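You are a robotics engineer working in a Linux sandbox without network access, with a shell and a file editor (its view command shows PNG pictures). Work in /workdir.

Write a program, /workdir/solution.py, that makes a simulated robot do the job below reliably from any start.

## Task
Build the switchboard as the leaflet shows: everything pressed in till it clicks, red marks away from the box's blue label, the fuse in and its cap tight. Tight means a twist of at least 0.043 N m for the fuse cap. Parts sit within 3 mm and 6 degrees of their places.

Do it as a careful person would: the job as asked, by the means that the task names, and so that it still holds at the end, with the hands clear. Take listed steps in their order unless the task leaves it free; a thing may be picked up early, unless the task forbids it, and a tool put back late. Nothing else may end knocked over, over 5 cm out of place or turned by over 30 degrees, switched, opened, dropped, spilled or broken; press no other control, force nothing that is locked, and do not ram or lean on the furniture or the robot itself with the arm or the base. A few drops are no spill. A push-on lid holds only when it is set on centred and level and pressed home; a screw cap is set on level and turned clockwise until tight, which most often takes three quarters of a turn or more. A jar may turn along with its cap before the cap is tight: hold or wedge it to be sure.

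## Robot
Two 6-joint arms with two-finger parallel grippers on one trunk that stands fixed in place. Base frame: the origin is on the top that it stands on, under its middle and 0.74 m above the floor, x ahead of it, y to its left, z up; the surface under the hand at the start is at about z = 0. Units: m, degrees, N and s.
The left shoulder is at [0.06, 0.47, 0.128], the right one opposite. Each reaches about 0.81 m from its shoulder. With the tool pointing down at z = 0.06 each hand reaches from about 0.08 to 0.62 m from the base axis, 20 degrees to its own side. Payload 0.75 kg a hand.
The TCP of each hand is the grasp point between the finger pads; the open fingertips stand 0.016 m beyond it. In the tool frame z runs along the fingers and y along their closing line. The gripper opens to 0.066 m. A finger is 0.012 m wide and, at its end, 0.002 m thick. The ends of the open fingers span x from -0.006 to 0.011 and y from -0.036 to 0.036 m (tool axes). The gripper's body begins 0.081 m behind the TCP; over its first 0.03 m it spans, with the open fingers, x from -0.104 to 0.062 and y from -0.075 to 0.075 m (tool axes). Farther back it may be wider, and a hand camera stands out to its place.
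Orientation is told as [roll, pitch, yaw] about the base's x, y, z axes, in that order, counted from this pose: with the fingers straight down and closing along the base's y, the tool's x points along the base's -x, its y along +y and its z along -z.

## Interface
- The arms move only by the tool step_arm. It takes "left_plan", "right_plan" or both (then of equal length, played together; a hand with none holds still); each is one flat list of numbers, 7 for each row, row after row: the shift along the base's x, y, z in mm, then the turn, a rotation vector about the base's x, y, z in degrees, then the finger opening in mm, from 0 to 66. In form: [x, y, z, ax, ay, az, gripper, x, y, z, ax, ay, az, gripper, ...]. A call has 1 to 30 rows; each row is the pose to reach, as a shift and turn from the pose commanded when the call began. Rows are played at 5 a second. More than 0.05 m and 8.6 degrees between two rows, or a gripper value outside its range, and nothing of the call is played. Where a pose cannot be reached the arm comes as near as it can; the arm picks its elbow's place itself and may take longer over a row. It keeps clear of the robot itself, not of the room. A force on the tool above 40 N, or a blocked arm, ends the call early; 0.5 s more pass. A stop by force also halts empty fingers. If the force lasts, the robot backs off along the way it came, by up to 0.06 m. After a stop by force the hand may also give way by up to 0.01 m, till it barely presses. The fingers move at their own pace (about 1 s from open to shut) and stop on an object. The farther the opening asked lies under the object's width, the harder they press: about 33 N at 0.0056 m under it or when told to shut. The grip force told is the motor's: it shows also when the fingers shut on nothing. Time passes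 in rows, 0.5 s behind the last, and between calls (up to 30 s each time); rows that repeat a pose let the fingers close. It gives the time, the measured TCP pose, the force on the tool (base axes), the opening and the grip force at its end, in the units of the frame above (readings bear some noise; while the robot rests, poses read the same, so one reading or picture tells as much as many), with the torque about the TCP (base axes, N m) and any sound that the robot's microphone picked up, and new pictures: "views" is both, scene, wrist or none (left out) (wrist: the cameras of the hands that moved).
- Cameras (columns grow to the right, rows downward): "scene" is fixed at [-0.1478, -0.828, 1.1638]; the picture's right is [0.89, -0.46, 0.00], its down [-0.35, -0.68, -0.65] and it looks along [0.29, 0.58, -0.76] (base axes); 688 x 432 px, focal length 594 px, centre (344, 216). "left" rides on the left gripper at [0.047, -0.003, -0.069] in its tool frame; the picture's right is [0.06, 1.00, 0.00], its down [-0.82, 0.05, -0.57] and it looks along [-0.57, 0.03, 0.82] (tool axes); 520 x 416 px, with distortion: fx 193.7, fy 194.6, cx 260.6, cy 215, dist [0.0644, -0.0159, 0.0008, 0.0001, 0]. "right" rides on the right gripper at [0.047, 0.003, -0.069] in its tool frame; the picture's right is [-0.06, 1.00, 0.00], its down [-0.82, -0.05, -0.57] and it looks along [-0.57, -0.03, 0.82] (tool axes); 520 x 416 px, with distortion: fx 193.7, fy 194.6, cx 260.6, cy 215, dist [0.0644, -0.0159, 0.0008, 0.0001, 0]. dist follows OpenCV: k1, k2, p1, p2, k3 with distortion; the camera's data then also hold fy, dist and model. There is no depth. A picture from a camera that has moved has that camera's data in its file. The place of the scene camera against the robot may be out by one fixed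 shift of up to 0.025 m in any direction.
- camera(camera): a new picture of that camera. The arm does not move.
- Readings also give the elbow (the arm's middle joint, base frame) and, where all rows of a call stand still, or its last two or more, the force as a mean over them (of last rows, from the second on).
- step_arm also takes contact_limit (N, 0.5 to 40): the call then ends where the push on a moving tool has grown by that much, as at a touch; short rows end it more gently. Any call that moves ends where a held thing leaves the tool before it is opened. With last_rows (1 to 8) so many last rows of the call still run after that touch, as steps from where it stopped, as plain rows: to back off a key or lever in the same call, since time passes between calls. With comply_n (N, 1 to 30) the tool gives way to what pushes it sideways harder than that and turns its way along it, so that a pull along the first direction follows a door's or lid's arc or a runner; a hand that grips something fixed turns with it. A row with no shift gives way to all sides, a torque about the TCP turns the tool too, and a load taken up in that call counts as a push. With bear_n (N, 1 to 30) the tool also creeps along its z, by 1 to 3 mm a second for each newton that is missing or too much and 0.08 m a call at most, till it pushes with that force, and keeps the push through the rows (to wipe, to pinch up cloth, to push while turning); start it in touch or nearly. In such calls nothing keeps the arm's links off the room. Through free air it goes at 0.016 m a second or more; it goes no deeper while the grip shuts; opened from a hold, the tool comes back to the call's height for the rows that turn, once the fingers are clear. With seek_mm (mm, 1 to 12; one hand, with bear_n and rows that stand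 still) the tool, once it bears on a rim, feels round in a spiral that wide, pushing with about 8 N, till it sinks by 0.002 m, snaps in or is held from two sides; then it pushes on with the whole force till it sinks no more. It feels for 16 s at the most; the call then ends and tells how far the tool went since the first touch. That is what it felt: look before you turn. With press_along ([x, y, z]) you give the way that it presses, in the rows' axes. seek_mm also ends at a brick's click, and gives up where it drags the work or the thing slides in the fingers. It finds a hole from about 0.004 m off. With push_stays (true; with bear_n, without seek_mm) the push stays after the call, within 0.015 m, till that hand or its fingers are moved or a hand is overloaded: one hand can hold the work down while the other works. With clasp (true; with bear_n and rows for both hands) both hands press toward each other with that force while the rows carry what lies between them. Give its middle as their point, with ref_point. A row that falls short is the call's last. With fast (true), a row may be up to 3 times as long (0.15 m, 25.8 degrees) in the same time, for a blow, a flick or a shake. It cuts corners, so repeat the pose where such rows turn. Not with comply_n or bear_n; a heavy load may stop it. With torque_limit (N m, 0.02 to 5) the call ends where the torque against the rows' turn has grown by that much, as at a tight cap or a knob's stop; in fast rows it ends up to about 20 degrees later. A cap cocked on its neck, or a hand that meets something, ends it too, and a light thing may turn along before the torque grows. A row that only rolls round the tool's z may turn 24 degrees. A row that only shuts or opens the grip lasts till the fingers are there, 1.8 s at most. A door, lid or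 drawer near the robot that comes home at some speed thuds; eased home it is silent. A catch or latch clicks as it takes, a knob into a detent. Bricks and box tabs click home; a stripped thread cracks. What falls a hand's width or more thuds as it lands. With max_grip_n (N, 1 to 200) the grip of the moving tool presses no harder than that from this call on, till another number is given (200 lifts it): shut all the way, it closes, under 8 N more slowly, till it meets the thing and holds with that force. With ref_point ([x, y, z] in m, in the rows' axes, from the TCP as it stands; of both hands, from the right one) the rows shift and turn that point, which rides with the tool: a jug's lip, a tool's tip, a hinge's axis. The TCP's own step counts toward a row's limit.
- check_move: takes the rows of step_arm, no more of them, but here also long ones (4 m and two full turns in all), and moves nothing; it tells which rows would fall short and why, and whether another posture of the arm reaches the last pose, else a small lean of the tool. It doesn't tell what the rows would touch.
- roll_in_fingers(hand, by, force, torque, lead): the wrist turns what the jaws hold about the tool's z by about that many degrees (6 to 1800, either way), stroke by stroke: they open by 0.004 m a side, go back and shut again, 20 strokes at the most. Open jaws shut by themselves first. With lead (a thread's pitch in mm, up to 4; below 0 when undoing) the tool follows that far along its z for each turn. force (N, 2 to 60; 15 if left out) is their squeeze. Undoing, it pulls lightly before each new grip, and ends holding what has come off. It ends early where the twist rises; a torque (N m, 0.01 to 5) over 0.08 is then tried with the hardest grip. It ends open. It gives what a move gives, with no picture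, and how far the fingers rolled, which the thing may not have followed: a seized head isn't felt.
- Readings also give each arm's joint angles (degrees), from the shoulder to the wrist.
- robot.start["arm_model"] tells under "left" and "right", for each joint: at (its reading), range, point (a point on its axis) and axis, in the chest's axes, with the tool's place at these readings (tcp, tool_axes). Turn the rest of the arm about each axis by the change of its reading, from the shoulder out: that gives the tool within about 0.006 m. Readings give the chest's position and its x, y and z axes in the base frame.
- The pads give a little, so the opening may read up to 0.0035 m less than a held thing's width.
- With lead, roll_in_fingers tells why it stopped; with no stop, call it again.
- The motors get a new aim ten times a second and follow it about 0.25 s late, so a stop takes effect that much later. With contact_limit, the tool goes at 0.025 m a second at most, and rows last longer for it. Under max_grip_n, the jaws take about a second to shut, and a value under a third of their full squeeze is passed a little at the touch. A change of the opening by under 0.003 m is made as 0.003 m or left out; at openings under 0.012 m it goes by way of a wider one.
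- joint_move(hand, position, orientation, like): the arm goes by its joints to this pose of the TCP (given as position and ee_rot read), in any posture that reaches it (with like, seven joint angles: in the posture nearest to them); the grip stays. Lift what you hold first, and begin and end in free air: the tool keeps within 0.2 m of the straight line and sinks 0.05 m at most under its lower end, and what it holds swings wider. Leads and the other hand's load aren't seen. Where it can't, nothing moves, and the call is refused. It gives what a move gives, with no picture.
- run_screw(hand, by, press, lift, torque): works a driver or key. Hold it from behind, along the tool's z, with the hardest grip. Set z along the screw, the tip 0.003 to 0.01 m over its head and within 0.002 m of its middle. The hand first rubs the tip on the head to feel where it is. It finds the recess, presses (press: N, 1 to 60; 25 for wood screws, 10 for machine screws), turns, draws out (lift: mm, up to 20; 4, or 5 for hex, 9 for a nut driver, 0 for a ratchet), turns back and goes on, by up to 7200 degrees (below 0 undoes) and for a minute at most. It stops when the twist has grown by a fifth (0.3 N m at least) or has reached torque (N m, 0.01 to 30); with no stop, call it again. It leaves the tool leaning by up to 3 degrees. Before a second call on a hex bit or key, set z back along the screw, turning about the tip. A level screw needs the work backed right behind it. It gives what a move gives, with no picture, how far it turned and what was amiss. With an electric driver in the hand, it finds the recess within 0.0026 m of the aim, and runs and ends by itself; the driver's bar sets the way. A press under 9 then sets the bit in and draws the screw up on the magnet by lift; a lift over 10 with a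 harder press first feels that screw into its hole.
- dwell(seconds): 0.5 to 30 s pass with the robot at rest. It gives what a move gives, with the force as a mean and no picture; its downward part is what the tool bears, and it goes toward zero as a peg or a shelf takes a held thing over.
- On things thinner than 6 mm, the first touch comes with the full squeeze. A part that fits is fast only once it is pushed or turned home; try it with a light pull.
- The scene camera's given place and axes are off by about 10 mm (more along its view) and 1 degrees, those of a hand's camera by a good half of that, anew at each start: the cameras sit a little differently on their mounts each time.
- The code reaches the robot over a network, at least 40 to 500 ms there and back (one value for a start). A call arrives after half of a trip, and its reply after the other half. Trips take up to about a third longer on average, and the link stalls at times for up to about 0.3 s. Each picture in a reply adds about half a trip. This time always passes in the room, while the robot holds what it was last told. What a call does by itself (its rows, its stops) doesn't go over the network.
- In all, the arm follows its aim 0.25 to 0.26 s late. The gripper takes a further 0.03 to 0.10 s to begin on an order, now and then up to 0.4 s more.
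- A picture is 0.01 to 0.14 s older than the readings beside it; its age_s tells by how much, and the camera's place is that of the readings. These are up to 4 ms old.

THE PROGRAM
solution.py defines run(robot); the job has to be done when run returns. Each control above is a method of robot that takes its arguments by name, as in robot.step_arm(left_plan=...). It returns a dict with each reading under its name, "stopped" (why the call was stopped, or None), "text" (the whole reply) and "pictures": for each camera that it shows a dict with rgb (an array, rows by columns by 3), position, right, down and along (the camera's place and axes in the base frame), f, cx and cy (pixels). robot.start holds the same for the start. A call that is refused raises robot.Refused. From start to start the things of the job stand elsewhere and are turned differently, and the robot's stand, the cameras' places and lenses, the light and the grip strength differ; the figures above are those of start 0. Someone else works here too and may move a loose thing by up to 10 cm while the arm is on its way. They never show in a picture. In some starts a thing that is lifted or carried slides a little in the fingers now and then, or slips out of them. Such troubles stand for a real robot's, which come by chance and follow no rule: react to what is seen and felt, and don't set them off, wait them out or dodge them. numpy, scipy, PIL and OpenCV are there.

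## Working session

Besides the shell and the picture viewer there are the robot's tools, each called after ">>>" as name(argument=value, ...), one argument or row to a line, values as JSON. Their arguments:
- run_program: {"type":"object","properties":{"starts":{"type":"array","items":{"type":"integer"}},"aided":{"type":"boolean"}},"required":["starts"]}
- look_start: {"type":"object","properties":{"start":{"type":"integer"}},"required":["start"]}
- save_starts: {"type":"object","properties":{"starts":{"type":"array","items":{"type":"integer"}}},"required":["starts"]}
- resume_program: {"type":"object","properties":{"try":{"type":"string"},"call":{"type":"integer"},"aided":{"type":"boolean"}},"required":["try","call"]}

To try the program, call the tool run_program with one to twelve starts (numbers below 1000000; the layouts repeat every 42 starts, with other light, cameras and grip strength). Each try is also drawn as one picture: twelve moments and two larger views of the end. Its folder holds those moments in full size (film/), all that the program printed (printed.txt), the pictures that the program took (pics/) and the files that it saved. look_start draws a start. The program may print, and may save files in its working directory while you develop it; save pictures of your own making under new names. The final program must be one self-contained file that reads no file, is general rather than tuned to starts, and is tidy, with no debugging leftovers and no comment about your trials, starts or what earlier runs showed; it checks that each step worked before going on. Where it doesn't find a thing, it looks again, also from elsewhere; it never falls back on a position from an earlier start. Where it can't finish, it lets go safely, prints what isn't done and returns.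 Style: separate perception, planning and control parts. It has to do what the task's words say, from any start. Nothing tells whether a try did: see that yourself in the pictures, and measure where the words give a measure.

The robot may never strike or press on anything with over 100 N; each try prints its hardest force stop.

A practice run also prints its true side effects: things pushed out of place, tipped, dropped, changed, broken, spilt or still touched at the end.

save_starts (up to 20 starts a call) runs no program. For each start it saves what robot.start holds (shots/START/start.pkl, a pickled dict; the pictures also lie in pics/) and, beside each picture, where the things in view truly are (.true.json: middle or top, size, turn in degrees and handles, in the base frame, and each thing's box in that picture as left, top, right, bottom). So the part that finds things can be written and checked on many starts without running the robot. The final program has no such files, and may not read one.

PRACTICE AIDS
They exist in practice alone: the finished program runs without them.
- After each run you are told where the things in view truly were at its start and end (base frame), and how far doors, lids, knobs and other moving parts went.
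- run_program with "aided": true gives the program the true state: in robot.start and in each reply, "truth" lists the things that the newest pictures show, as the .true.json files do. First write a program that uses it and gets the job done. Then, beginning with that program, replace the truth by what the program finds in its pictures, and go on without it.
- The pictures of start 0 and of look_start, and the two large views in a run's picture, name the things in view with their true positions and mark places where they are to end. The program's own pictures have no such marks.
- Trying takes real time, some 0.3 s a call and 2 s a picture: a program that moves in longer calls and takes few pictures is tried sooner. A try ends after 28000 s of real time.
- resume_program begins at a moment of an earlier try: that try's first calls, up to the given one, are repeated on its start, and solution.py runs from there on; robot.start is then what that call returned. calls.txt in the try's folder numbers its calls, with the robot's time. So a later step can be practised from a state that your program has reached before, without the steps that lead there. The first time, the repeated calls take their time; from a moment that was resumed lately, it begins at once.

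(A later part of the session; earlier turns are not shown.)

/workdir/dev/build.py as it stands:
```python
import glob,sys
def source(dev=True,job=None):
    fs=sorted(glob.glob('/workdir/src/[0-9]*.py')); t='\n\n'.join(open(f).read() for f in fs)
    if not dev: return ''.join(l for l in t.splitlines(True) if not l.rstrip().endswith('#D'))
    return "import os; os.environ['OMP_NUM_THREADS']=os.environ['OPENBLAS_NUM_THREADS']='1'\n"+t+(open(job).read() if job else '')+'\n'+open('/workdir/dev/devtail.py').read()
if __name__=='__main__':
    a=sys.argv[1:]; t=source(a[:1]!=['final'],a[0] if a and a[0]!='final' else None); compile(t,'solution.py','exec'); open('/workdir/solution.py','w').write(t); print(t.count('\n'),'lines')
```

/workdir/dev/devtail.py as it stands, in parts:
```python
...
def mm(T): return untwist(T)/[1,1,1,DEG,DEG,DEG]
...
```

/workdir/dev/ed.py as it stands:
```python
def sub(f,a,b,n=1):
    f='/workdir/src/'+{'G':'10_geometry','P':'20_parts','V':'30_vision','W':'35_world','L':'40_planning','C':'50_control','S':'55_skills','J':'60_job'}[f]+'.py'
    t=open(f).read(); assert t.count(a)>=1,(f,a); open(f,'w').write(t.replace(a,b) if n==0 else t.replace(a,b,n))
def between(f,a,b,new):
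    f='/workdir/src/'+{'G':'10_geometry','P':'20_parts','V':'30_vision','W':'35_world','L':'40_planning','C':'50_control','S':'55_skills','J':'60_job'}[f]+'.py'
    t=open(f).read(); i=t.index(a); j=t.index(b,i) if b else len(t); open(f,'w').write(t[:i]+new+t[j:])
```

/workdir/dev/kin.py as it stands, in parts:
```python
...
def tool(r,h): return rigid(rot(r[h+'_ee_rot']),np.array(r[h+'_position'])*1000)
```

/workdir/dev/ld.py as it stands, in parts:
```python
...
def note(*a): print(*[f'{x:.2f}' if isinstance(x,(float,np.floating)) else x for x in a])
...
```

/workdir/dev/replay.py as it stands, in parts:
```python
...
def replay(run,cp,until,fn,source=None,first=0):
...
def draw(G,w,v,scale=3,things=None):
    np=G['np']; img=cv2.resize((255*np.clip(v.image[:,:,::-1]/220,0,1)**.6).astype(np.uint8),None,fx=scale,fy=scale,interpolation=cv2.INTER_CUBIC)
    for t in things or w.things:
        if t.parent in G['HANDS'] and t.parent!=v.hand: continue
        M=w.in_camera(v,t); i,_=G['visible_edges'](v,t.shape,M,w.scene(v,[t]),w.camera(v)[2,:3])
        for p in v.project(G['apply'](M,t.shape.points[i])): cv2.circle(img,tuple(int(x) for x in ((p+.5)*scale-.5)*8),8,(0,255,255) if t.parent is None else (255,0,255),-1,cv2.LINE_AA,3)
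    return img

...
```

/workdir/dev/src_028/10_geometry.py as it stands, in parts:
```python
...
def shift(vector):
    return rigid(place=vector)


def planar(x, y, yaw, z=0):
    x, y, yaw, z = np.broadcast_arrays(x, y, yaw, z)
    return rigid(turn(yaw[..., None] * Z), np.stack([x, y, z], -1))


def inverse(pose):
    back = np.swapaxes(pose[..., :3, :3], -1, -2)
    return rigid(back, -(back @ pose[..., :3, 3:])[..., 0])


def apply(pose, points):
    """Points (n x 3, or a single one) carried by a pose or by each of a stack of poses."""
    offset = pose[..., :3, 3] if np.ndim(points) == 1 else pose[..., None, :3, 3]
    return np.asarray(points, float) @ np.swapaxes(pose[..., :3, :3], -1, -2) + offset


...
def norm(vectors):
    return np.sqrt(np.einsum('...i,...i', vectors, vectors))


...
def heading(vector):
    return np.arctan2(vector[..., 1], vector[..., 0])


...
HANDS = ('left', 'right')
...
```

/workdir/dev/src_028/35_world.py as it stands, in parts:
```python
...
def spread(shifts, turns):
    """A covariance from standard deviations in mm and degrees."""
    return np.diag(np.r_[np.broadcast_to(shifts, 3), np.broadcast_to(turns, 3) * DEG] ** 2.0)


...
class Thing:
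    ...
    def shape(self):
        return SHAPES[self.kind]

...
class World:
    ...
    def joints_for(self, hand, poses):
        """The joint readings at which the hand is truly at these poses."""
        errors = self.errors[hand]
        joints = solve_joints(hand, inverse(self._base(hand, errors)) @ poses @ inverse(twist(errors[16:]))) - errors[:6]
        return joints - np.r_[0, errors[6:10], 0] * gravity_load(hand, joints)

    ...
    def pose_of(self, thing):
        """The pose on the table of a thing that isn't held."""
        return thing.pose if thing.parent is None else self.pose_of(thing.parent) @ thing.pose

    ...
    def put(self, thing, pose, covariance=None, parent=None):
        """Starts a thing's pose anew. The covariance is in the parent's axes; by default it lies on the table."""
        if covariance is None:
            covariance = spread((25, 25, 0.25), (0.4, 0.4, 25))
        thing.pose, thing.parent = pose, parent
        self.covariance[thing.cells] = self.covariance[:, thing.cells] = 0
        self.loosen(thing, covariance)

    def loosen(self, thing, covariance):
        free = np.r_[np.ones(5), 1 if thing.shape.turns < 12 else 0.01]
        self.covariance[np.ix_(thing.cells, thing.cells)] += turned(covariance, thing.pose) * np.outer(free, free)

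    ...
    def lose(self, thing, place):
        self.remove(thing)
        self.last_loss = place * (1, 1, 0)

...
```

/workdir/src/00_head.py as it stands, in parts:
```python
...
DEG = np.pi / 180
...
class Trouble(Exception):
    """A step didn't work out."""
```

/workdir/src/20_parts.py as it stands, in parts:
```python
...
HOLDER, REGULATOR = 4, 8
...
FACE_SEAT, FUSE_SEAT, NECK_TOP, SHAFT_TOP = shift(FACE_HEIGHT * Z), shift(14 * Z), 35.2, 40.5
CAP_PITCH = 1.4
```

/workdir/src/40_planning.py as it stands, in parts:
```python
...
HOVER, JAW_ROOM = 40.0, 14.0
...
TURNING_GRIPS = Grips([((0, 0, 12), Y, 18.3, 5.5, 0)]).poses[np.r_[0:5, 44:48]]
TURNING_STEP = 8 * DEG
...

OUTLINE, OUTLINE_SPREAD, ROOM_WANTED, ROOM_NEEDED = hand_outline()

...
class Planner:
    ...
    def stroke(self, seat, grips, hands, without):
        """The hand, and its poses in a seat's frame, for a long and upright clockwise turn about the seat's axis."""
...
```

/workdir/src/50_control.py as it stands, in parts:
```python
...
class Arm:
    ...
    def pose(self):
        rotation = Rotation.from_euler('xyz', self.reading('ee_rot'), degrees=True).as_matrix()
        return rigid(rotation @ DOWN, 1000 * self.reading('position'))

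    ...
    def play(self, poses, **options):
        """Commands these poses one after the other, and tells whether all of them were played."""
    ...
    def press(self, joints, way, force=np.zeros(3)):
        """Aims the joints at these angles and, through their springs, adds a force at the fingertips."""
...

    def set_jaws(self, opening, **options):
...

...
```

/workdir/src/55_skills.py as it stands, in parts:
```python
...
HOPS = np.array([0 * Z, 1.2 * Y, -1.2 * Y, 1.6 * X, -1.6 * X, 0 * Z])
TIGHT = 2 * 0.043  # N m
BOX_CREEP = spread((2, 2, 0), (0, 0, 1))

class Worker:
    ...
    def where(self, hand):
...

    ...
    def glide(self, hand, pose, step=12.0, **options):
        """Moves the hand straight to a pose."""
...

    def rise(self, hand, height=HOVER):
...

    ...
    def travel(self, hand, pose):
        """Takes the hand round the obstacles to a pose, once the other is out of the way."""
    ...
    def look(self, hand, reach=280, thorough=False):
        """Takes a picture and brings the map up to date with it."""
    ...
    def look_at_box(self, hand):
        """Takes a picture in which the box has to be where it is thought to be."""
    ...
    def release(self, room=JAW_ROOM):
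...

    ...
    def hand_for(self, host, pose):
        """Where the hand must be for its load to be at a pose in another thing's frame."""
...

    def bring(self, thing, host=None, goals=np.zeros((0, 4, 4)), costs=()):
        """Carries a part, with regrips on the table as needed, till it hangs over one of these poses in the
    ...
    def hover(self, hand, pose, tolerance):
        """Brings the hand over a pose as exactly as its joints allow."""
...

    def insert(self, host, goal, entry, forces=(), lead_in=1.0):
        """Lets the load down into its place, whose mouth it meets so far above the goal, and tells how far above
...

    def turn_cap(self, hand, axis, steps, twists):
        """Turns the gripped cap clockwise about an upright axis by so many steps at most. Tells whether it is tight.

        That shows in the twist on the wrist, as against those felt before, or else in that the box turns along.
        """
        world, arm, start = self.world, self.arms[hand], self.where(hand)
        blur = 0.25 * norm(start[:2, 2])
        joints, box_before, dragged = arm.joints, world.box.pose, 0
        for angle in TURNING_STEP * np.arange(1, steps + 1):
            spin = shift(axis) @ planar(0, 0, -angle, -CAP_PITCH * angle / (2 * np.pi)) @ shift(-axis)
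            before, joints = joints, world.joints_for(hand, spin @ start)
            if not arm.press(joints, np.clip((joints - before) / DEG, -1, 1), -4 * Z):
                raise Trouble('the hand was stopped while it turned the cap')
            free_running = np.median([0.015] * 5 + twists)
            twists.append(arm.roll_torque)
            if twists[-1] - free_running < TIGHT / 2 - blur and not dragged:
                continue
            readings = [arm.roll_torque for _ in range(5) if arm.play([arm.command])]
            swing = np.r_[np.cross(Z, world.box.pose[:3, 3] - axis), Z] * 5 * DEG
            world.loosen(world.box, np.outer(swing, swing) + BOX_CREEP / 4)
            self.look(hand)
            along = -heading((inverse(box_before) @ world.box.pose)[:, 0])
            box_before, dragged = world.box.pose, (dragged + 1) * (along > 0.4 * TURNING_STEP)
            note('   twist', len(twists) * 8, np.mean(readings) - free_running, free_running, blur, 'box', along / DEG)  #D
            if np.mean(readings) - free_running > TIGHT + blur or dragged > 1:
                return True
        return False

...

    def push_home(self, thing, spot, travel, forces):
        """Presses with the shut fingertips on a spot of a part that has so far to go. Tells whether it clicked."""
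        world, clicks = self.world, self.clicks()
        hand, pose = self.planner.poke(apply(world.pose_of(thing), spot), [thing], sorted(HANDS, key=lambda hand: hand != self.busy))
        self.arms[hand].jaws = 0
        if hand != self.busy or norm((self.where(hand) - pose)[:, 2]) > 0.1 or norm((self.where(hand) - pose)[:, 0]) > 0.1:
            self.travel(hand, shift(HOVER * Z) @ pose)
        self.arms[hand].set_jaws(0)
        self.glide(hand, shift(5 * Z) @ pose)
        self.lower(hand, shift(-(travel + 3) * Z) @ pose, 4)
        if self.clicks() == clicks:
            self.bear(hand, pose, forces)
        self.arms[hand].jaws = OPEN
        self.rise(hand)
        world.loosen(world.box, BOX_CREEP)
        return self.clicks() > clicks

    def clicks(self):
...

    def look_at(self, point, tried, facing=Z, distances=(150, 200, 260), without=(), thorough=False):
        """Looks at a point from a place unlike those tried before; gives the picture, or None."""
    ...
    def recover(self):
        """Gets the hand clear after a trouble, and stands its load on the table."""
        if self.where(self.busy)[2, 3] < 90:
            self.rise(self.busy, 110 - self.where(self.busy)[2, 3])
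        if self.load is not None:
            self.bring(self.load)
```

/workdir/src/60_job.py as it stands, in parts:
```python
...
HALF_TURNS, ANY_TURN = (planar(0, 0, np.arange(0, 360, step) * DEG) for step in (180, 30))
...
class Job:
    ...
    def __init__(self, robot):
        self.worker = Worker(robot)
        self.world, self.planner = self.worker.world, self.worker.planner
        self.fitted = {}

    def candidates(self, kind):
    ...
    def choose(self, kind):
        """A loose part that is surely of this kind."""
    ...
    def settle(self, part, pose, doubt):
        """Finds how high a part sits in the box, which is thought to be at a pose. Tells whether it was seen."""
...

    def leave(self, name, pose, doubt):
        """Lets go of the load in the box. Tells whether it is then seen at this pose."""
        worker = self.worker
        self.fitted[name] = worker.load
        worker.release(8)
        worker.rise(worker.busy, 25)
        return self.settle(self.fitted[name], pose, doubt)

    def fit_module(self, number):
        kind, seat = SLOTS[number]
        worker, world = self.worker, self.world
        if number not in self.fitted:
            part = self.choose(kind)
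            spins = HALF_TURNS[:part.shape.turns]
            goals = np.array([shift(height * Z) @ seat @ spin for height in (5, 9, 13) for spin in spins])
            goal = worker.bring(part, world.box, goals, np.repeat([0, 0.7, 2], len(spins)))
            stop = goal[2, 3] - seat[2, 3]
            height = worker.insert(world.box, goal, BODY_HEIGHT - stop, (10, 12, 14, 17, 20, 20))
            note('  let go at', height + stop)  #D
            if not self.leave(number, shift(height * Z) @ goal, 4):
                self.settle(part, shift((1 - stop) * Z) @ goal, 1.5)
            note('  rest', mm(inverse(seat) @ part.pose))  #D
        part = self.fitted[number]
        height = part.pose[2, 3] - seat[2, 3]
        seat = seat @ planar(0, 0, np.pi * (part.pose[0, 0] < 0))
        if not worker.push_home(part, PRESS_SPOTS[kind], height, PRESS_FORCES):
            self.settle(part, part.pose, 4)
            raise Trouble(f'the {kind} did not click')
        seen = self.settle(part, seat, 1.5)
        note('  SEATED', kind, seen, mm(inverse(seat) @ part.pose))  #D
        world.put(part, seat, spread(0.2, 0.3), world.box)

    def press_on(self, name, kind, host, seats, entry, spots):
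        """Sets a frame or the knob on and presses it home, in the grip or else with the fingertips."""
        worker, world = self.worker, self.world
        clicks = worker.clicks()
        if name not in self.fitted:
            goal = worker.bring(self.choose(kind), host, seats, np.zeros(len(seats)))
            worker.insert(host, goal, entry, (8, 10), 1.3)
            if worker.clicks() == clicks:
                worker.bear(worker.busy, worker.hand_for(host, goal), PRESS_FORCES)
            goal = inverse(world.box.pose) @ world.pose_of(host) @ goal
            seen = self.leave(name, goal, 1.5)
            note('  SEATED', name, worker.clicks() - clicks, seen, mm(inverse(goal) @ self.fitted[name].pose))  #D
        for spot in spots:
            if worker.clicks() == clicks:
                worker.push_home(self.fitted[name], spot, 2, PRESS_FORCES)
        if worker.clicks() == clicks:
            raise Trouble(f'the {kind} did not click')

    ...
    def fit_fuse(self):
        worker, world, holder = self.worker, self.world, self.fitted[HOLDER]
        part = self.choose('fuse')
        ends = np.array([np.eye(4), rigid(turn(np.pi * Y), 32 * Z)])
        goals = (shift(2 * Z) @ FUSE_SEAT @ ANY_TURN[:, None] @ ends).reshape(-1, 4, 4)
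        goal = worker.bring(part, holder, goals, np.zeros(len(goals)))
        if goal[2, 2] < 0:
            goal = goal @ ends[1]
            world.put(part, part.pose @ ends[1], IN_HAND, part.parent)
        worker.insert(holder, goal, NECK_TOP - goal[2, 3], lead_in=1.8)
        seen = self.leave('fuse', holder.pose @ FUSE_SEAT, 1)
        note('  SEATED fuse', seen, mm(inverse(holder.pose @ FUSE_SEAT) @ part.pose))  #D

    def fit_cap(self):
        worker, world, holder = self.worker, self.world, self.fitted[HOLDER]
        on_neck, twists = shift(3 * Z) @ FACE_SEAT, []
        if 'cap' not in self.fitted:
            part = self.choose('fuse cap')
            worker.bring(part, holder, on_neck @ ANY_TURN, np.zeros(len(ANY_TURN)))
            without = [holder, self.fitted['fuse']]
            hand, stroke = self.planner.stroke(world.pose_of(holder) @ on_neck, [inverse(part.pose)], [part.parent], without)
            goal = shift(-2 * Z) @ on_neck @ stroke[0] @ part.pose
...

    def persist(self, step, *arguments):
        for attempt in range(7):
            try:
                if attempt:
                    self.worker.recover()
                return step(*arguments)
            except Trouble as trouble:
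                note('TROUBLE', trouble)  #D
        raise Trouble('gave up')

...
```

```bash
cd /workdir; PYTHONPATH=dev python - <<'E'
from ed import *
between('S',"    def turn_cap(self","    def push_home(",'''    def turn_cap(self, axis, steps, twists):
        """Turns the gripped cap clockwise about an upright axis by so many steps at most. Tells whether it is tight.

        That shows in the twist on the wrist, as against those felt before, or else in that the box turns along.
        """
        world, hand, arm = self.world, self.busy, self.arms[self.busy]
        start, joints, box_before, dragged = self.where(hand), arm.joints, world.box.pose, 0
        blur = 0.25 * norm(start[:2, 2])
        for angle in TURNING_STEP * np.arange(1, steps + 1):
            spin = shift(axis) @ planar(0, 0, -angle, -CAP_PITCH * angle / (2 * np.pi)) @ shift(-axis)
            before, joints = joints, world.joints_for(hand, spin @ start)
            if not arm.press(joints, np.clip((joints - before) / DEG, -1, 1), -4 * Z):
                raise Trouble('the hand was stopped while it turned the cap')
            free_running = np.median([0.015] * 5 + twists)
            twists.append(arm.roll_torque)
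            if twists[-1] - free_running < TIGHT / 2 - blur and not dragged:
                continue
            readings = [arm.roll_torque for _ in range(5) if arm.play([arm.command])]
            swing = np.r_[np.cross(Z, world.box.pose[:3, 3] - axis), Z] * 5 * DEG
            world.loosen(world.box, np.outer(swing, swing) + BOX_CREEP / 4)
            self.look(hand)
            along = -heading((inverse(box_before) @ world.box.pose)[:, 0])
            box_before, dragged = world.box.pose, (dragged + 1) * (along > 0.4 * TURNING_STEP)
            note('   twist', len(twists) * 8, np.mean(readings) - free_running, free_running, blur, 'box', along / DEG)  #D
            if np.mean(readings) - free_running > TIGHT + blur or dragged > 1:
                return True
        return False

    def grip_cap(self, host, grip, hand):
        """Grips the cap that sits on its neck. The jaws shut about the neck's axis, which centres a loose cap."""
        world, arm = self.world, self.arms[hand]
        arm.jaws = CAP_OPENING
        self.travel(hand, shift(HOVER * Z) @ world.pose_of(host) @ grip)
        for height in (15, 0):
            self.look_at_box(hand)
            self.glide(hand, shift(height * Z) @ world.pose_of(host) @ grip)
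        self.hover(hand, world.pose_of(host) @ grip, 0.6)
        arm.set_jaws(0)
        return 15 < arm.opening < 21

    def leave_cap(self):
        arm = self.arms[self.busy]
        arm.press(arm.joints, 0)
        arm.set_jaws(CAP_OPENING)
        self.rise(self.busy, 25)
        self.world.loosen(self.world.box, BOX_CREEP)

''')
sub('S',"TIGHT = 2 * 0.043  # N m","TIGHT = 2 * 0.043  # N m\nCAP_OPENING = 30.0")
sub('S',"""        if self.where(self.busy)[2, 3] < 90:""","""        if self.busy and self.where(self.busy)[2, 3] < 90:""")
between('J',"    def leave(self","    def fit_module(",'''    def leave(self, name, *guesses):
        """Lets go of the load in the box, and makes sure that it is there, at one of these (pose, doubt) pairs."""
        worker, world, part = self.worker, self.world, self.worker.load
        worker.release(8)
        self.fitted[name], tried = part, []
        worker.rise(worker.busy, 25)
        while not any(self.settle(part, *guess) for guess in guesses):
            middle = apply(world.pose_of(part), part.shape.high * Z)
            if len(tried) > 1 or not worker.look_at(middle, tried, without=[part]):
                self.forget(name)

    def forget(self, name):
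        part = self.fitted.pop(name)
        self.world.lose(part, self.world.pose_of(part)[:3, 3])
        raise Trouble(f'the {part.kind} is not where it was left')

''')
sub('J',"""            if not self.leave(number, shift(height * Z) @ goal, 4):
                self.settle(part, shift((1 - stop) * Z) @ goal, 1.5)
""","""            self.leave(number, (shift(height * Z) @ goal, 4), (shift((1 - stop) * Z) @ goal, 1.5))
""")
sub('J',"""            seen = self.leave(name, goal, 1.5)
            note('  SEATED', name, worker.clicks() - clicks, seen, mm""","""            self.leave(name, (goal, 1.5))
            note('  SEATED', name, worker.clicks() - clicks, mm""")
sub('J',"""        seen = self.leave('fuse', holder.pose @ FUSE_SEAT, 1)
        note('  SEATED fuse', seen, mm""","""        self.leave('fuse', (holder.pose @ FUSE_SEAT, 1))
        note('  SEATED fuse', mm""")
between('J',"    def fit_cap(self","    def persist(",'''    def plan_stroke(self, grips, hands):
        """The hand for a stroke of the cap, its first pose in the holder's frame, and the number of steps."""
        holder = self.fitted[HOLDER]
        inside = [self.fitted[name] for name in (HOLDER, 'fuse', 'cap') if name in self.fitted]
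        hand, poses = self.planner.stroke(self.world.pose_of(holder) @ CAP_ON_NECK, grips, hands, inside)
        note('  stroke', hand, len(poses) * 8, poses[0][:3, 2])  #D
        return hand, CAP_ON_NECK @ poses[0], len(poses) - 1

    def seat_cap(self):
        """Sets the cap on its neck and keeps hold of it. Tells by how many steps it can be turned in that grip."""
        worker, holder, cap = self.worker, self.fitted[HOLDER], self.choose('fuse cap')
        worker.bring(cap, holder, CAP_ON_NECK @ ANY_TURN, np.zeros(len(ANY_TURN)))
        hand, grip, steps = self.plan_stroke([inverse(cap.pose)], [cap.parent])
        goal = shift(-Z) @ grip @ cap.pose
        worker.travel(hand, shift(HOVER * Z) @ worker.hand_for(holder, goal))
        worker.look(hand)
        worker.insert(holder, goal, 13, lead_in=1.8)
        self.fitted['cap'], self.twists, worker.load = cap, [], None
        self.world.put(cap, holder.pose @ CAP_ON_NECK, spread(0.5, 1), self.world.box)
        return steps

    def regrip_cap(self):
        hand, grip, steps = self.plan_stroke(TURNING_GRIPS, HANDS)
        if not self.worker.grip_cap(self.fitted[HOLDER], grip, hand):
            self.worker.leave_cap()
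            self.forget('cap')
        return steps

    def fit_cap(self):
        worker, holder, tight = self.worker, self.fitted[HOLDER], False
        while not tight:
            if len(self.twists) * TURNING_STEP > 6 * 2 * np.pi:
                raise Trouble('the cap does not get tight')
            steps = self.regrip_cap() if 'cap' in self.fitted else self.seat_cap()
            try:
                tight = worker.turn_cap(self.world.pose_of(holder)[:3, 3], steps, self.twists)
            finally:
                worker.leave_cap()
        seen = self.settle(self.fitted['cap'], holder.pose @ FACE_SEAT, 1.5)
        note('  SEATED cap', len(self.twists) * 8, seen, mm(inverse(holder.pose @ FACE_SEAT) @ self.fitted['cap'].pose))  #D

''')
sub('J',"        self.fitted = {}\n","        self.fitted, self.twists = {}, []\n")
sub('P',"CAP_PITCH = 1.4","CAP_ON_NECK, CAP_PITCH = shift(33.5 * Z), 1.4")
E
python dev/build.py; cat > dev/sum.sh <<'E'
#!/bin/bash
cd /workdir; for d in runs/$1_*; do echo "== $d"; grep -E "TROUBLE|CRASH|SEARCH|SLID|gone|stop |SEATED (cap|knob)|refind|route|cpu|check " $d/notes.txt | cut -c1-${2:-150}; echo "hops: $(grep -c '  insert \[' $d/notes.txt) fails: $(grep -c 'False score' $d/notes.txt)"; done; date
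E
chmod +x dev/sum.sh
```

```text
2259 lines
```

>>> run_program(
  starts=[107,88,96,101],
)

```text
start 107: the program ran to its end; ended at 2417 s after 1588 calls; force stops 0; side effects: none; picture: runs/032_start107/film.png
truly, at the start (base frame, m): switchboard box middle [0.448, -0.008, 0.02], turned 179.0 degrees; cartridge fuse middle [0.406, -0.292, 0.021], turned -57.0 degrees; switch module middle [0.168, -0.052, 0.011], turned 40.0 degrees; socket module middle [0.245, -0.372, 0.016], turned -112.0 degrees; switch module middle [0.256, 0.163, 0.011], turned -32.0 degrees; socket module middle [0.303, -0.023, 0.016], turned 130.0 degrees; fuse holder module middle [0.258, 0.054, 0.011], turned 90.0 degrees; pilot light module middle [0.349, 0.372, 0.01], turned -103.0 degrees; switch module middle [0.262, 0.271, 0.011], turned -177.0 degrees; bell push module middle [0.465, 0.135, 0.01], turned -50.0 degrees; fan regulator module middle [0.329, -0.498, 0.021], turned -68.0 degrees; regulator knob middle [0.228, -0.197, 0.008], turned 58.0 degrees; fuse cap middle [0.431, -0.166, 0.009], turned -124.0 degrees; cover frame middle [0.357, 0.257, 0.004], turned 82.0 degrees; cover frame middle [0.549, -0.358, 0.004], turned 46.0 degrees; fuse block middle [0.406, -0.292, 0.008], turned -57.0 degrees
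truly, at the end (base frame, m): switchboard box middle [0.444, -0.008, 0.02], turned 178.0 degrees; switch module middle [0.431, -0.046, 0.035], turned 178.0 degrees; socket module middle [0.465, -0.047, 0.034], turned 178.0 degrees; switch module middle [0.498, -0.049, 0.035], turned 178.0 degrees; socket module middle [0.397, -0.045, 0.034], turned 178.0 degrees; fuse holder module middle [0.501, 0.03, 0.036], turned 178.0 degrees; pilot light module middle [0.479, 0.03, 0.035], turned 178.0 degrees; switch module middle [0.456, 0.031, 0.035], turned 178.0 degrees; bell push module middle [0.434, 0.032, 0.035], turned 178.0 degrees; fan regulator module middle [0.4, 0.033, 0.039], turned 178.0 degrees; fuse cap middle [0.501, 0.03, 0.058], turned -138.0 degrees; cover frame middle [0.445, 0.031, 0.044], turned 178.0 degrees; cover frame middle [0.442, -0.047, 0.044], turned -2.0 degrees; wide lamp collar middle [0.26, 0.47, 0.006], turned -90.0 degrees; lamp oil bowl middle [0.38, 0.465, 0.012], turned -90.0 degrees; fuse block middle [0.406, -0.292, 0.008], turned -57.0 degrees

start 88: the program ran to its end; ended at 914 s after 432 calls; force stops 0; side effects: wb neon is still touched; picture: runs/032_start88/film.png
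truly, at the start (base frame, m): switchboard box middle [0.298, 0.117, 0.02], turned 8.0 degrees; cartridge fuse middle [0.257, -0.254, 0.021], turned -80.0 degrees; switch module middle [0.271, 0.313, 0.011], turned -151.0 degrees; socket module middle [0.093, 0.052, 0.016], turned -34.0 degrees; switch module middle [0.254, -0.089, 0.011], turned 108.0 degrees; socket module middle [0.232, -0.418, 0.016], turned -120.0 degrees; fuse holder module middle [0.079, -0.072, 0.011], turned -83.0 degrees; pilot light module middle [0.147, 0.372, 0.01], turned -102.0 degrees; switch module middle [0.0, 0.266, 0.011], turned 39.0 degrees; bell push module middle [0.203, 0.272, 0.01], turned -98.0 degrees; fan regulator module middle [0.176, -0.196, 0.021], turned 65.0 degrees; regulator knob middle [-0.01, -0.259, 0.008], turned 126.0 degrees; fuse cap middle [0.405, -0.166, 0.009], turned 101.0 degrees; cover frame middle [0.428, 0.315, 0.004], turned -93.0 degrees; cover frame middle [0.389, -0.353, 0.004], turned -114.0 degrees; switchboard leaflet middle [0.563, -0.019, 0.133], turned -90.0 degrees
truly, at the end (base frame, m): switchboard box middle [0.3, 0.116, 0.02], turned 8.0 degrees; cartridge fuse middle [0.257, -0.254, 0.021], turned -80.0 degrees; switch module middle [0.306, 0.156, 0.035], turned 8.0 degrees; socket module middle [0.339, 0.161, 0.034], turned 8.0 degrees; switch module middle [0.239, 0.147, 0.035], turned 8.0 degrees; socket module middle [0.272, 0.152, 0.034], turned 8.0 degrees; fuse holder module middle [0.25, 0.07, 0.036], turned 8.0 degrees; pilot light module middle [0.151, 0.367, 0.098], turned -171.0 degrees; switch module middle [0.0, 0.266, 0.011], turned 39.0 degrees; bell push module middle [0.203, 0.272, 0.01], turned -98.0 degrees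; fan regulator module middle [0.176, -0.196, 0.021], turned 65.0 degrees; regulator knob middle [-0.01, -0.259, 0.008], turned 126.0 degrees; fuse cap middle [0.405, -0.166, 0.009], turned 101.0 degrees; cover frame middle [0.428, 0.315, 0.004], turned -93.0 degrees; cover frame middle [0.389, -0.353, 0.004], turned -114.0 degrees; wide lamp collar middle [0.16, 0.52, 0.006], turned -90.0 degrees
Stopped: gave up. Not done: module 6 (pilot light), module 7 (switch), module 8 (bell push), module 9 (regulator), cover frame 1, cover frame 2, knob, fuse, fuse cap
Traceback (most recent call last):
  File "solution.py", line 2255, in run
    try: _run(Tap(robot))
         ~~~~^^^^^^^^^^^^
  File "solution.py", line 2195, in run
    work(job, list(job.steps()))
    ~~~~^^^^^^^^^^^^^^^^^^^^^^^^
  File "solution.py", line 2206, in work
    job.worker.recover()
    ~~~~~~~~~~~~~~~~~~^^
  File "solution.py", line 2006, in recover
    self.bring(self.load)
    ~~~~~~~~~~^^^^^^^^^^^
  File "solution.py", line 1814, in bring
    raise Trouble(f'no way was found to move the {kind}')
solmod.Trouble: no way was found to move the pilot light

start 96: the program ran to its end; ended at 724 s after 360 calls; force stops 0; side effects: none; picture: runs/032_start96/film.png
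truly, at the start (base frame, m): switchboard box middle [0.25, 0.005, 0.02], turned -90.0 degrees; switch module middle [0.101, 0.127, 0.011], turned 12.0 degrees; socket module middle [0.136, -0.269, 0.016], turned 51.0 degrees; switch module middle [0.26, 0.156, 0.011], turned -11.0 degrees; socket module middle [0.203, -0.18, 0.016], turned 48.0 degrees; fuse holder module middle [0.213, 0.39, 0.011], turned 74.0 degrees; pilot light module middle [0.392, 0.014, 0.01], turned -76.0 degrees; switch module middle [0.199, 0.3, 0.011], turned -65.0 degrees; bell push module middle [0.17, 0.209, 0.01], turned -150.0 degrees; fan regulator module middle [0.346, -0.359, 0.021], turned 141.0 degrees; regulator knob middle [0.4, 0.082, 0.008], turned 136.0 degrees; fuse cap middle [0.101, -0.348, 0.009], turned -153.0 degrees; cover frame middle [0.318, 0.298, 0.004], turned 76.0 degrees; cover frame middle [0.396, -0.138, 0.004], turned -85.0 degrees; switchboard leaflet middle [0.569, 0.005, 0.133], turned -90.0 degrees; fuse block middle [0.195, -0.354, 0.008], turned -66.0 degrees
truly, at the end (base frame, m): switchboard box middle [0.239, 0.009, 0.02], turned -90.0 degrees; cartridge fuse middle [0.195, -0.354, 0.021], turned -66.0 degrees; switch module middle [0.101, 0.127, 0.011], turned 12.0 degrees; socket module middle [0.278, 0.032, 0.034], turned -90.0 degrees; switch module middle [0.278, 0.065, 0.036], turned -90.0 degrees; socket module middle [0.203, -0.18, 0.016], turned 48.0 degrees; fuse holder module middle [0.213, 0.39, 0.011], turned 74.0 degrees; pilot light module middle [0.392, 0.014, 0.01], turned -76.0 degrees; switch module middle [0.279, -0.002, 0.035], turned -90.0 degrees; bell push module middle [0.17, 0.209, 0.01], turned -150.0 degrees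; fan regulator module middle [0.346, -0.359, 0.021], turned 141.0 degrees; regulator knob middle [0.4, 0.082, 0.008], turned 136.0 degrees; fuse cap middle [0.101, -0.348, 0.009], turned -153.0 degrees; cover frame middle [0.318, 0.298, 0.004], turned 76.0 degrees; cover frame middle [0.396, -0.138, 0.004], turned -85.0 degrees; lamp oil bowl middle [0.28, 0.515, 0.012], turned -90.0 degrees
Stopped: gave up. Not done: module 3 (switch), module 4 (socket), module 5 (fuse holder), module 6 (pilot light), module 7 (switch), module 8 (bell push), module 9 (regulator), cover frame 1, cover frame 2, knob, fuse, fuse cap

start 101: the program ran to its end; ended at 1001 s after 496 calls; force stops 0; side effects: wb bell is still touched; picture: runs/032_start101/film.png
truly, at the start (base frame, m): switchboard box middle [0.216, 0.007, 0.02], turned 145.0 degrees; switch module middle [0.275, 0.196, 0.011], turned 169.0 degrees; socket module middle [0.532, -0.355, 0.016], turned -157.0 degrees; switch module middle [0.471, 0.333, 0.011], turned 33.0 degrees; socket module middle [0.487, -0.076, 0.016], turned -14.0 degrees; fuse holder module middle [0.398, -0.13, 0.011], turned -64.0 degrees; pilot light module middle [0.214, 0.286, 0.01], turned 30.0 degrees; switch module middle [0.351, 0.27, 0.011], turned 41.0 degrees; bell push module middle [0.514, 0.031, 0.01], turned 139.0 degrees; fan regulator module middle [0.291, -0.272, 0.021], turned 109.0 degrees; regulator knob middle [0.327, -0.204, 0.008], turned -102.0 degrees; cover frame middle [0.445, 0.152, 0.004], turned -34.0 degrees; cover frame middle [0.508, -0.196, 0.004], turned -92.0 degrees; fuse block middle [0.262, -0.339, 0.008], turned -90.0 degrees; switchboard leaflet middle [0.663,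 0.018, 0.133], turned -90.0 degrees
truly, at the end (base frame, m): switchboard box middle [0.217, 0.008, 0.02], turned 146.0 degrees; cartridge fuse middle [0.262, -0.339, 0.021], turned -90.0 degrees; switch module middle [0.186, -0.017, 0.036], turned 146.0 degrees; socket module middle [0.158, 0.001, 0.034], turned 146.0 degrees; switch module middle [0.248, 0.034, 0.036], turned 145.0 degrees; fuse holder module middle [0.285, 0.008, 0.036], turned 146.0 degrees; pilot light module middle [0.267, 0.022, 0.035], turned -34.0 degrees; bell push module middle [0.514, 0.032, 0.101], turned 142.0 degrees; fan regulator module middle [0.291, -0.272, 0.021], turned 109.0 degrees; regulator knob middle [0.327, -0.204, 0.008], turned -102.0 degrees; fuse cap middle [0.132, -0.186, 0.009], turned -82.0 degrees; cover frame middle [0.445, 0.152, 0.004], turned -34.0 degrees; cover frame middle [0.508, -0.196, 0.004], turned -92.0 degrees; switchboard leaflet middle [0.663, 0.018, 0.133], turned -90.0 degrees; fuse block middle [0.262, -0.339, 0.008], turned -90.0 degrees
Stopped: gave up. Not done: module 8 (bell push), module 9 (regulator), cover frame 1, cover frame 2, knob, fuse, fuse cap
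Traceback (most recent call last):
  File "solution.py", line 2255, in run
    try: _run(Tap(robot))
         ~~~~^^^^^^^^^^^^
  File "solution.py", line 2195, in run
    work(job, list(job.steps()))
    ~~~~^^^^^^^^^^^^^^^^^^^^^^^^
  File "solution.py", line 2206, in work
    job.worker.recover()
    ~~~~~~~~~~~~~~~~~~^^
  File "solution.py", line 2006, in recover
    self.bring(self.load)
    ~~~~~~~~~~^^^^^^^^^^^
  File "solution.py", line 1814, in bring
    raise Trouble(f'no way was found to move the {kind}')
solmod.Trouble: no way was found to move the bell push
```

```bash
cd /workdir; dev/sum.sh 032
```

```text
== runs/032_start101
[92 p38] TROUBLE the switch is not where or what it seemed
[180 p54]    check [195.65 -19.32  59.03] left hand would fall short: row 12, 13, 14, 15, 16 (row 12: the arm would meet the other arm; short by 0.052
[249 p67]    check [167.82   1.    59.05] right hand would fall short: row 12, 13, 14, 15, 16 (row 12: the arm would meet the other arm; short by 0.04
[289 p75]    check [122.42  98.6   36.  ] left hand would fall short: row 15, 16, 17 (row 15: the arm would meet the other arm; short by 0.063 m and 0
[292 p76]   gone fuse holder [ 413.71 -145.25    8.99]
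[292 p76] TROUBLE the fuse holder is not where or what it seemed
[293 p76]   SEARCH [ 413.71 -145.25    0.  ] [[249.0, 104.0, 12.0], [240.0, -610.0, 22.0], [353.0, -649.0, 22.0], [61.0, 1.0, 12.0], [273.0, 521.0, 10
[495 p121]    SLID bell push 0.42 0.62 [ 3.33  0.9  -4.14  0.27 -1.38 -0.42]
[495 p121] TROUBLE no way was found to move the bell push
[496 p121] TROUBLE no way was found to move the bell push
[496 p121] TROUBLE no way was found to move the bell push
[496 p121] TROUBLE no way was found to move the bell push
[496 p121] TROUBLE no way was found to move the bell push
[496 p121] TROUBLE no way was found to move the bell push
[496 p121] TROUBLE no way was found to move the bell push
[496 p121] CRASH Traceback (most recent call last):
[496 p121] cpu 60.35
hops: 7 fails: 2
== runs/032_start107
[145 p50]    SLID socket 0.07 0.80 [ 1.   -0.07  4.   -0.08 -2.66  0.04]
[291 p79]    check [125.39 -76.89  34.21] left hand would fall short: row 11, 12, 13, 14, 15, 16 (row 11: the arm would meet the other arm; short by 0
[301 p81]    check [125.32 -77.91  34.29] left hand would fall short: row 11, 12, 13, 14, 15, 16 (row 11: the arm would meet the other arm; short by 0
[312 p84]    SLID fuse holder 0.77 0.95 [-0.78 -0.05  1.03 -0.13  3.05 -0.06]
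[377 p96]    check [139.9  -80.53  17.81] right hand would fall short: row 10, 11, 12, 13, 14 (row 10: the arm would meet the other arm; short by 0.01
[378 p96]    check [145.05 -22.92  34.5 ] right hand would fall short: row 17, 18, 19, 20, 21, 22, 23 (row 17: the arm would meet the other arm; short
[392 p99]    check [144.47 -22.58  34.95] left hand would fall short: row 14, 15, 16 (row 14: the arm would meet the other arm; short by 0.067 m and 0
[401 p101]    check [143.22 -22.56  34.97] left hand would fall short: row 14, 15, 16 (row 14: the arm would meet the other arm; short by 0.018 m and 
[414 p105]    SLID pilot light 0.03 0.95 [-1.62 -0.04  4.12 -0.07  4.15  0.17]
[543 p117]   route [44.4, 30.3, 12.4, 186.6, 257.9, 367.2, 259.2]
[605 p130]   route [104.7, 87.5, 45.5, 248.9, 301.4, 442.0, 306.6]
[733 p158]    SLID frame 0.67 0.97 [ 2.57 -0.41 -0.92  0.15 -0.49  0.23]
[735 p159]    SLID frame 0.75 0.92 [-2.98 -0.02  0.01 -0.36  1.44 -0.58]
[805 p168]    SLID knob 0.72 0.99 [-2.    0.08  2.    0.27  2.91 -1.04]
[811 p169]   SEATED knob 1 [ 0.01  0.17 -1.68 -0.1   0.05 -0.07]
[1587 p289]   SEATED cap 736 True [-0.03  0.06 -0.31  0.04 -0.08  0.  ]
[1588 p289] cpu 101.78
hops: 20 fails: 14
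== runs/032_start88
[77 p35]    SLID switch 0.81 0.98 [-0.45  0.14  1.03 -0.14 -0.62  0.19]
[85 p37]    check [200.74 -60.8   35.98] left hand would fall short: row 14, 15, 16 (row 14: the arm would meet the other arm; short by 0.028 m and 0.
[279 p76]   route [198.4, 191.8, 190.2, 220.9, 103.5, 320.0, 103.7]
[415 p104]    check [145.05 -22.92  34.5 ] right hand would fall short: row 21, 22, 23 (row 21: the arm would meet the other arm; short by 0.046 m and
[416 p104]    check [148.17 374.66  17.49] left hand would fall short: row 18, 19 (row 18: the arm would meet the robot's body; short by 0.045 m and 0
[418 p104]    check [145.09 359.53  16.17] left hand would fall short: row 17, 18 (row 17: the arm would meet the robot's body; short by 0.04 m and 0.
[419 p104]    check [145.26 360.38  17.13] left hand would fall short: row 18, 19 (row 18: the arm would meet the robot's body; short by 0.04 m and 0.
[421 p104]    check [153.95 369.94  19.  ] left hand would fall short: row 18, 19 (row 18: the arm would meet the robot's body; short by 0.039 m and 0
[431 p107]    SLID pilot light 0.77 0.98 [  2.74  -0.18  -0.33   0.17 -14.15  -1.7 ]
[431 p107] TROUBLE no way was found to move the pilot light
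[432 p107] TROUBLE no way was found to move the pilot light
[432 p107] TROUBLE no way was found to move the pilot light
[432 p107] TROUBLE no way was found to move the pilot light
[432 p107] TROUBLE no way was found to move the pilot light
[432 p107] TROUBLE no way was found to move the pilot light
[432 p107] TROUBLE no way was found to move the pilot light
[432 p107] CRASH Traceback (most recent call last):
[432 p107] cpu 53.95
hops: 5 fails: 2
== runs/032_start96
[175 p55]   route [6.4, 6.5, 9.6, 10.1, 10.1, 8.4, 8.4]
[176 p55] stop left left hand out of reach, approached as far as the arm can: row 17 (row 17: the arm would meet the robot's body; short by 0.002 m an
[176 p55] TROUBLE the left arm was stopped on its way
[178 p56]   route [6.3, 6.3, 8.7, 9.0, 9.0, 7.4, 7.4]
[274 p79] TROUBLE the switch did not click
[291 p80] TROUBLE the switch did not click
[308 p81] TROUBLE the switch did not click
[324 p82] TROUBLE the switch did not click
[342 p83] TROUBLE the switch did not click
[359 p84] TROUBLE the switch did not click
[360 p84] cpu 40.40
hops: 3 fails: 0
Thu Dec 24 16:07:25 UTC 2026
```

```bash
cd /workdir; sed -n '/^\[41[0-9]/,/^\[432/p' runs/032_start88/notes.txt | cut -c1-200 | head -30; echo; sed -n '/^\[47[0-9]/,/^\[496/p' runs/032_start101/notes.txt | cut -c1-200| tail -22;  echo; sed -n '/^\[22[0-9]/,/^\[292/p' runs/032_start96/notes.txt | cut -c1-200
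```

```text
[410 p103]    bear 10 [ 0.3  0.3 10.8] [-0.44 -0.26 -1.34]
[411 p103]     heard heard: snap
[411 p103]    bear 15 [ 0.7 -1.1 10.6] [-0.43  0.18 -5.8 ]
[414 p104]   SEATED fuse holder True [ 0.02 -0.14  0.7   0.05 -0.06 -0.02]
[414 p104] CHECKPOINT 9 call 414
[415 p104]    check [145.05 -22.92  34.5 ] right hand would fall short: row 21, 22, 23 (row 21: the arm would meet the other arm; short by 0.046 m and 0.0 degrees; another posture of the arm reaches t
[416 p104]    check [148.17 374.66  17.49] left hand would fall short: row 18, 19 (row 18: the arm would meet the robot's body; short by 0.045 m and 0.0 degrees; no clear posture reaches the last pose
[418 p104]    check [145.09 359.53  16.17] left hand would fall short: row 17, 18 (row 17: the arm would meet the robot's body; short by 0.04 m and 0.0 degrees; another posture of the arm reaches the 
[419 p104]    check [145.26 360.38  17.13] left hand would fall short: row 18, 19 (row 18: the arm would meet the robot's body; short by 0.04 m and 0.0 degrees; another posture of the arm reaches the 
[421 p104]    check [153.95 369.94  19.  ] left hand would fall short: row 18, 19 (row 18: the arm would meet the robot's body; short by 0.039 m and 0.0 degrees; no clear posture reaches the last pose
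[423 p104]   plan pilot light 29.71 [('l', 0, 15, 1.2), ('l', 13, 15, 1.3), ('l', 13, 32, 0.5), ('l', 14, 52, 1.5), ('l', 14, 0, 0.0), ('l', 1, 0, 0.4)] 32 20
[425 p105]   take pilot light 16 True [ 0.03  0.04  0.04  0.01 -0.05 -0.  ]
[427 p106]   take pilot light 0 True [ 0.01 -0.01  0.02 -0.01 -0.02  0.03]
[429 p106]   grip [ 0.66  0.18 -0.87] opening 31.30 32.00
[431 p107]    SLID pilot light 0.77 0.98 [  2.74  -0.18  -0.33   0.17 -14.15  -1.7 ]
[431 p107]   held [  3.62  -0.21  -1.1    0.12 -14.19  -1.66]
[431 p107] TROUBLE no way was found to move the pilot light
[432 p107] TROUBLE no way was found to move the pilot light

[472 p117]   rest [ 0.07  0.02  5.87 -0.11  0.13  0.24]
[478 p117]    borne 8.92 [ 0.1  0.4 11.9]
[480 p117]    bear 10 [ 0.8 -0.1 12.8] [-0.28 -0.45  0.06]
[481 p117]    bear 15 [ 1.1  0.1 16.4] [ 0.55  0.67 -0.67]
[482 p117]     heard heard: snap
[482 p117]    bear 20 [ 0.2 -3.2 13.7] [-0.19  0.67 -5.43]
[485 p118]   SEATED switch True [-0.05 -0.05  0.05  0.16 -0.04 -0.04]
[485 p118] CHECKPOINT 7 call 485
[487 p118]   plan bell push 21.15 [('l', 0, 27, 0.4), ('l', 19, 27, 0.4), ('l', 19, 32, 0.5), ('l', 10, 52, 1.5), ('l', 10, 0, 0.0), ('l', 1, 0, 0.4)] 34 6
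[489 p119]   take bell push 16 True [-0.03 -0.05 -0.08 -0.03 -0.01  0.03]
[491 p120]   take bell push 0 True [-0.07 -0.03 -0.01  0.01 -0.04 -0.01]
[493 p120]   grip [-0.75 -0.44 -0.61] opening 43.90 45.00
[495 p121]    SLID bell push 0.42 0.62 [ 3.33  0.9  -4.14  0.27 -1.38 -0.42]
[495 p121]   held [ 2.61  0.89 -4.82  0.6  -1.8  -0.34]
[495 p121] TROUBLE no way was found to move the bell push
[496 p121] TROUBLE no way was found to move the bell push

[221 p68]   plan switch 6.00 [('l', 0, 0, 0.0), ('l', 1, 0, 0.0)] 2 2
[224 p69]   take switch 16 True [ 0.3   0.09  0.05 -0.14  0.1   0.22]
[226 p70]   take switch 0 True [ 0.27  0.07  0.03 -0.25  0.17  0.26]
[228 p70]   grip [ 0.61 -0.22  0.73] opening 43.80 45.00
[230 p71]   held [0.43 0.08 1.17 0.06 1.96 0.26]
[230 p71]   plan switch 0.02 [('l', 1, 1, 0.0)] 1 1
[234 p73]   align [ 2.37  4.31 -0.7   0.41 -1.02  0.55] [ 0.18  0.09  0.27 -0.04 -0.1   0.07] True
[236 p74]   align [ 2.78  3.31  0.53  0.32 -0.79  0.36] [ 0.32 -0.43  0.15 -0.19 -0.08  0.02] True
[238 p75]   align [ 1.93  2.24  1.83  0.47 -0.69  0.09] [ 0.02 -0.01 -0.   -0.04 -0.    0.02] True
[240 p76]   align [ 2.2   1.28  0.04  0.23 -0.43  0.09] [ 0.9   0.47 -0.04  0.07 -0.23  0.  ] True
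[251 p76]   insert [0. 0. 0.] [ 0.25  0.4   3.29  0.23 -0.42  0.11]
[252 p76]    bear 14 [-0.9  2.  11.5] [ 0.03 -0.02  1.05]
[253 p76]    bear 17 [ 0.7 -4.4  9.7] [-0.27  0.14 -3.15]
[254 p76]     heard heard: snap
[255 p77]   inserted [ 0.14 -0.09 -3.9  -0.01  0.01  0.18]
[255 p77]   let go at 1.10
[258 p78]   rest [-0.01 -0.04  1.2  -0.13  0.04  0.19]
[262 p78]    borne 3.61 [ 1.4 -0.8  8.2]
[264 p78]    bear 10 [ 1.1 -2.   9.8] [ 0.19 -0.15 -0.7 ]
[265 p78]    bear 15 [-0.8  2.1 12. ] [ 0.4  -0.16 -1.49]
[266 p78]    bear 20 [ 1.2 -2.  19.1] [ 0.4  -0.06 -1.59]
[267 p78]    bear 24 [-1.2  3.9 19.3] [ 0.39 -0.07 -1.59]
[268 p78]    bear 28 [ 1.1 -2.  26.6] [ 0.49 -0.07 -1.59]
[269 p78]    bear 32 [-1.   0.4 26.2] [ 0.5   0.03 -1.59]
[270 p78]    bear 35 [-1.4  2.5 29.8] [ 0.5   0.03 -1.59]
[271 p78]    bear 35 [-1.6  2.7 29.8] [ 0.5   0.03 -1.59]
[274 p79] TROUBLE the switch did not click
[279 p79]    borne 2.49 [ 1.4 -1.8  8.4]
[281 p79]    bear 10 [ 0.8 -0.6 12.4] [ 0.93 -0.13 -0.26]
[282 p79]    bear 15 [-0.2  1.7 15.1] [ 1.03 -0.13 -0.27]
[283 p79]    bear 20 [ 1.3 -2.6 19.2] [ 1.04 -0.03 -0.24]
[284 p79]    bear 24 [ 1.  -2.1 23.9] [ 1.04 -0.03 -0.35]
[285 p79]    bear 28 [-1.1  2.4 24.4] [ 1.14 -0.03 -0.36]
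[286 p79]    bear 32 [-1.   3.  25.9] [ 1.14 -0.03 -0.36]
[287 p79]    bear 35 [-0.9  1.2 29.8] [ 1.14 -0.03 -0.36]
[288 p79]    bear 35 [ 0.  -0.9 29.8] [ 1.14  0.07 -0.36]
[291 p80] TROUBLE the switch did not click
[296 p80]    borne 2.72 [-0.2 -0.5 10. ]
[298 p80]    bear 10 [ 0.3 -1.7 14.2] [-1.09 -0.63 -0.1 ]
[299 p80]    bear 15 [-0.7  2.3 13.4] [-1.09 -0.53 -0.1 ]
[300 p80]    bear 20 [-0.3 -0.4 19.4] [-1.09 -0.53 -0.1 ]
[301 p80]    bear 24 [ 0.5 -3.9 23. ] [-0.99 -0.43 -0.1 ]
[302 p80]    bear 28 [ 0.2 -0.1 25.5] [-0.99 -0.43 -0.1 ]
[303 p80]    bear 32 [-0.6  2.8 24.6] [-0.98 -0.43 -0.09]
[304 p80]    bear 35 [ 0.1 -0.9 30.7] [-0.87 -0.42 -0.19]
[305 p80]    bear 35 [ 1.1 -1.4 32.7] [-0.87 -0.42 -0.19]
[308 p81] TROUBLE the switch did not click
[312 p81]    borne 2.58 [-0.7  0.4  8.2]
[314 p81]    bear 10 [-1.5  1.   9. ] [-0.48  1.09 -0.32]
[315 p81]    bear 15 [-0.7  1.4 14. ] [-0.38  1.1  -0.33]
[316 p81]    bear 20 [ 0.9 -1.2 20.6] [-0.38  1.19 -0.32]
[317 p81]    bear 24 [-1.7  3.4 20.7] [-0.38  1.19 -0.32]
[318 p81]    bear 28 [-0.7  0.5 25.1] [-0.38  1.19 -0.32]
[319 p81]    bear 32 [-0.7  1.2 25.9] [-0.28  1.29 -0.42]
[320 p81]    bear 35 [-1.2  4.  29.5] [-0.28  1.29 -0.42]
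[321 p81]    bear 35 [ 2.1 -3.5 34. ] [-0.28  1.29 -0.42]
[324 p82] TROUBLE the switch did not click
[330 p82]    borne 2.44 [ 0.   0.4 10. ]
[332 p82]    bear 10 [ 0.1  0.9 12.7] [ 0.67 -0.23 -0.32]
[333 p82]    bear 15 [ 1.2 -0.7 18.8] [ 0.67 -0.23 -0.32]
[334 p82]    bear 20 [-0.9  1.7 19.4] [ 0.76 -0.23 -0.32]
[335 p82]    bear 24 [ 0.9 -1.6 23.3] [ 0.77 -0.13 -0.42]
[336 p82]    bear 28 [ 0.3 -2.2 28.7] [ 0.77 -0.13 -0.41]
[337 p82]    bear 32 [ 0.   0.4 27.7] [ 0.87 -0.13 -0.41]
[338 p82]    bear 35 [ 0.2 -2.  33.9] [ 0.87 -0.13 -0.41]
[339 p82]    bear 35 [ 0.  -0.9 33.4] [ 0.87 -0.14 -0.4 ]
[342 p83] TROUBLE the switch did not click
[347 p83]    borne 2.69 [ 0.1 -0.5  8.9]
[349 p83]    bear 10 [ 0.7  1.9 13.7] [-0.27  0.21 -0.11]
[350 p83]    bear 15 [-0.6 -0.3 18.4] [-0.18  0.11 -0.22]
[351 p83]    bear 20 [ 1.  -0.4 22.9] [-0.17  0.21 -0.2 ]
[352 p83]    bear 24 [-2.1  3.2 23.2] [-0.17  0.21 -0.2 ]
[353 p83]    bear 28 [-2.5  5.7 23.8] [-0.08  0.12 -0.13]
[354 p83]    bear 32 [ 1.4 -3.6 32.4] [ 0.03  0.22 -0.22]
[355 p83]    bear 35 [-0.7  1.  33.5] [ 0.03  0.22 -0.22]
[356 p83]    bear 35 [ 0.7 -2.  34.2] [ 0.03  0.32 -0.22]
[359 p84] TROUBLE the switch did not click
[360 p84] cpu 40.40
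```

```bash
cd /workdir/dev; cat > t28.py <<'E'
from replay import *
import sys
ims=[]
for run,cp,until in (('032_start88','9',431),('032_start101','7',495)):
    def fn(job,G):
        try: list(job.steps())[-int(cp)][1]()
        except G['Trouble'] as e: print(e)
    job,G=replay(run,cp,until,fn)
    v=G['LAST']; np=G['np']; w=job.world; f=job.worker.load
    ims.append(draw(G,w,v,4)[400:1150,650:1450])
    P=job.planner; tool=G['inverse'](f.pose); print(G['mm'](f.pose), G['apply'](tool,G['TIP']), tool[:3,:3])
    for k,r in enumerate(f.shape.rests):
        pose=G['shift']((300,200,0))@r@tool
        print(k, 'lean',np.degrees(np.arccos(-pose[2,2])), 'level',pose[2,1], 'low',(G['apply'](pose,G['OUTLINE'])[:,2]-G['ROOM_NEEDED']).min())
cv2.imwrite('m1.png',np.hstack(ims))
E
python t28.py
```

```text
no way was found to move the pilot light
[ 15.52 -16.65  16.5  -54.24 -89.48 -91.5 ] [  5.48 -12.05  16.28] [[-0.49  0.01  0.87]
 [ 0.87 -0.03  0.49]
 [ 0.03  1.    0.01]]
0 lean 90.3201535300487 level 0.9995821580245156 low -66.98623215475904
1 lean 29.62841139286984 level 0.07820165652079529 low 1.1819506050719266
2 lean 150.48466756511704 level 0.09603699431907178 low -222.65304711192454
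3 lean 118.76021914460195 level 0.14650906390855745 low -161.3232780891582
4 lean 61.36653765666313 level 0.20064217643011212 low 7.4622735253138455
5 lean 89.6798464699513 level -0.9995821580245156 low -64.92882565060097
no way was found to move the bell push
[  29.9     0.73   -4.61 -101.99   -0.48  147.56] [-9.24  0.68 32.46] [[-0.35  0.01 -0.94]
 [-0.01 -1.   -0.01]
 [-0.94  0.    0.35]]
0 lean 110.69908755754956 level 0.00171567040626572 low -98.33176327785112
1 lean 164.28834157262804 level -0.011742984335374717 low -232.72442386565007
2 lean 25.706933458831102 level 0.012042045392511249 low -0.2619535541139413
3 lean 92.92204152747648 level -0.984438203288679 low -70.3420665111599
4 lean 94.11612814546915 level 0.9850340493677293 low -73.7521166124156
5 lean 69.30091244245045 level -0.0017156704062657215 low -69.62420894814407
```

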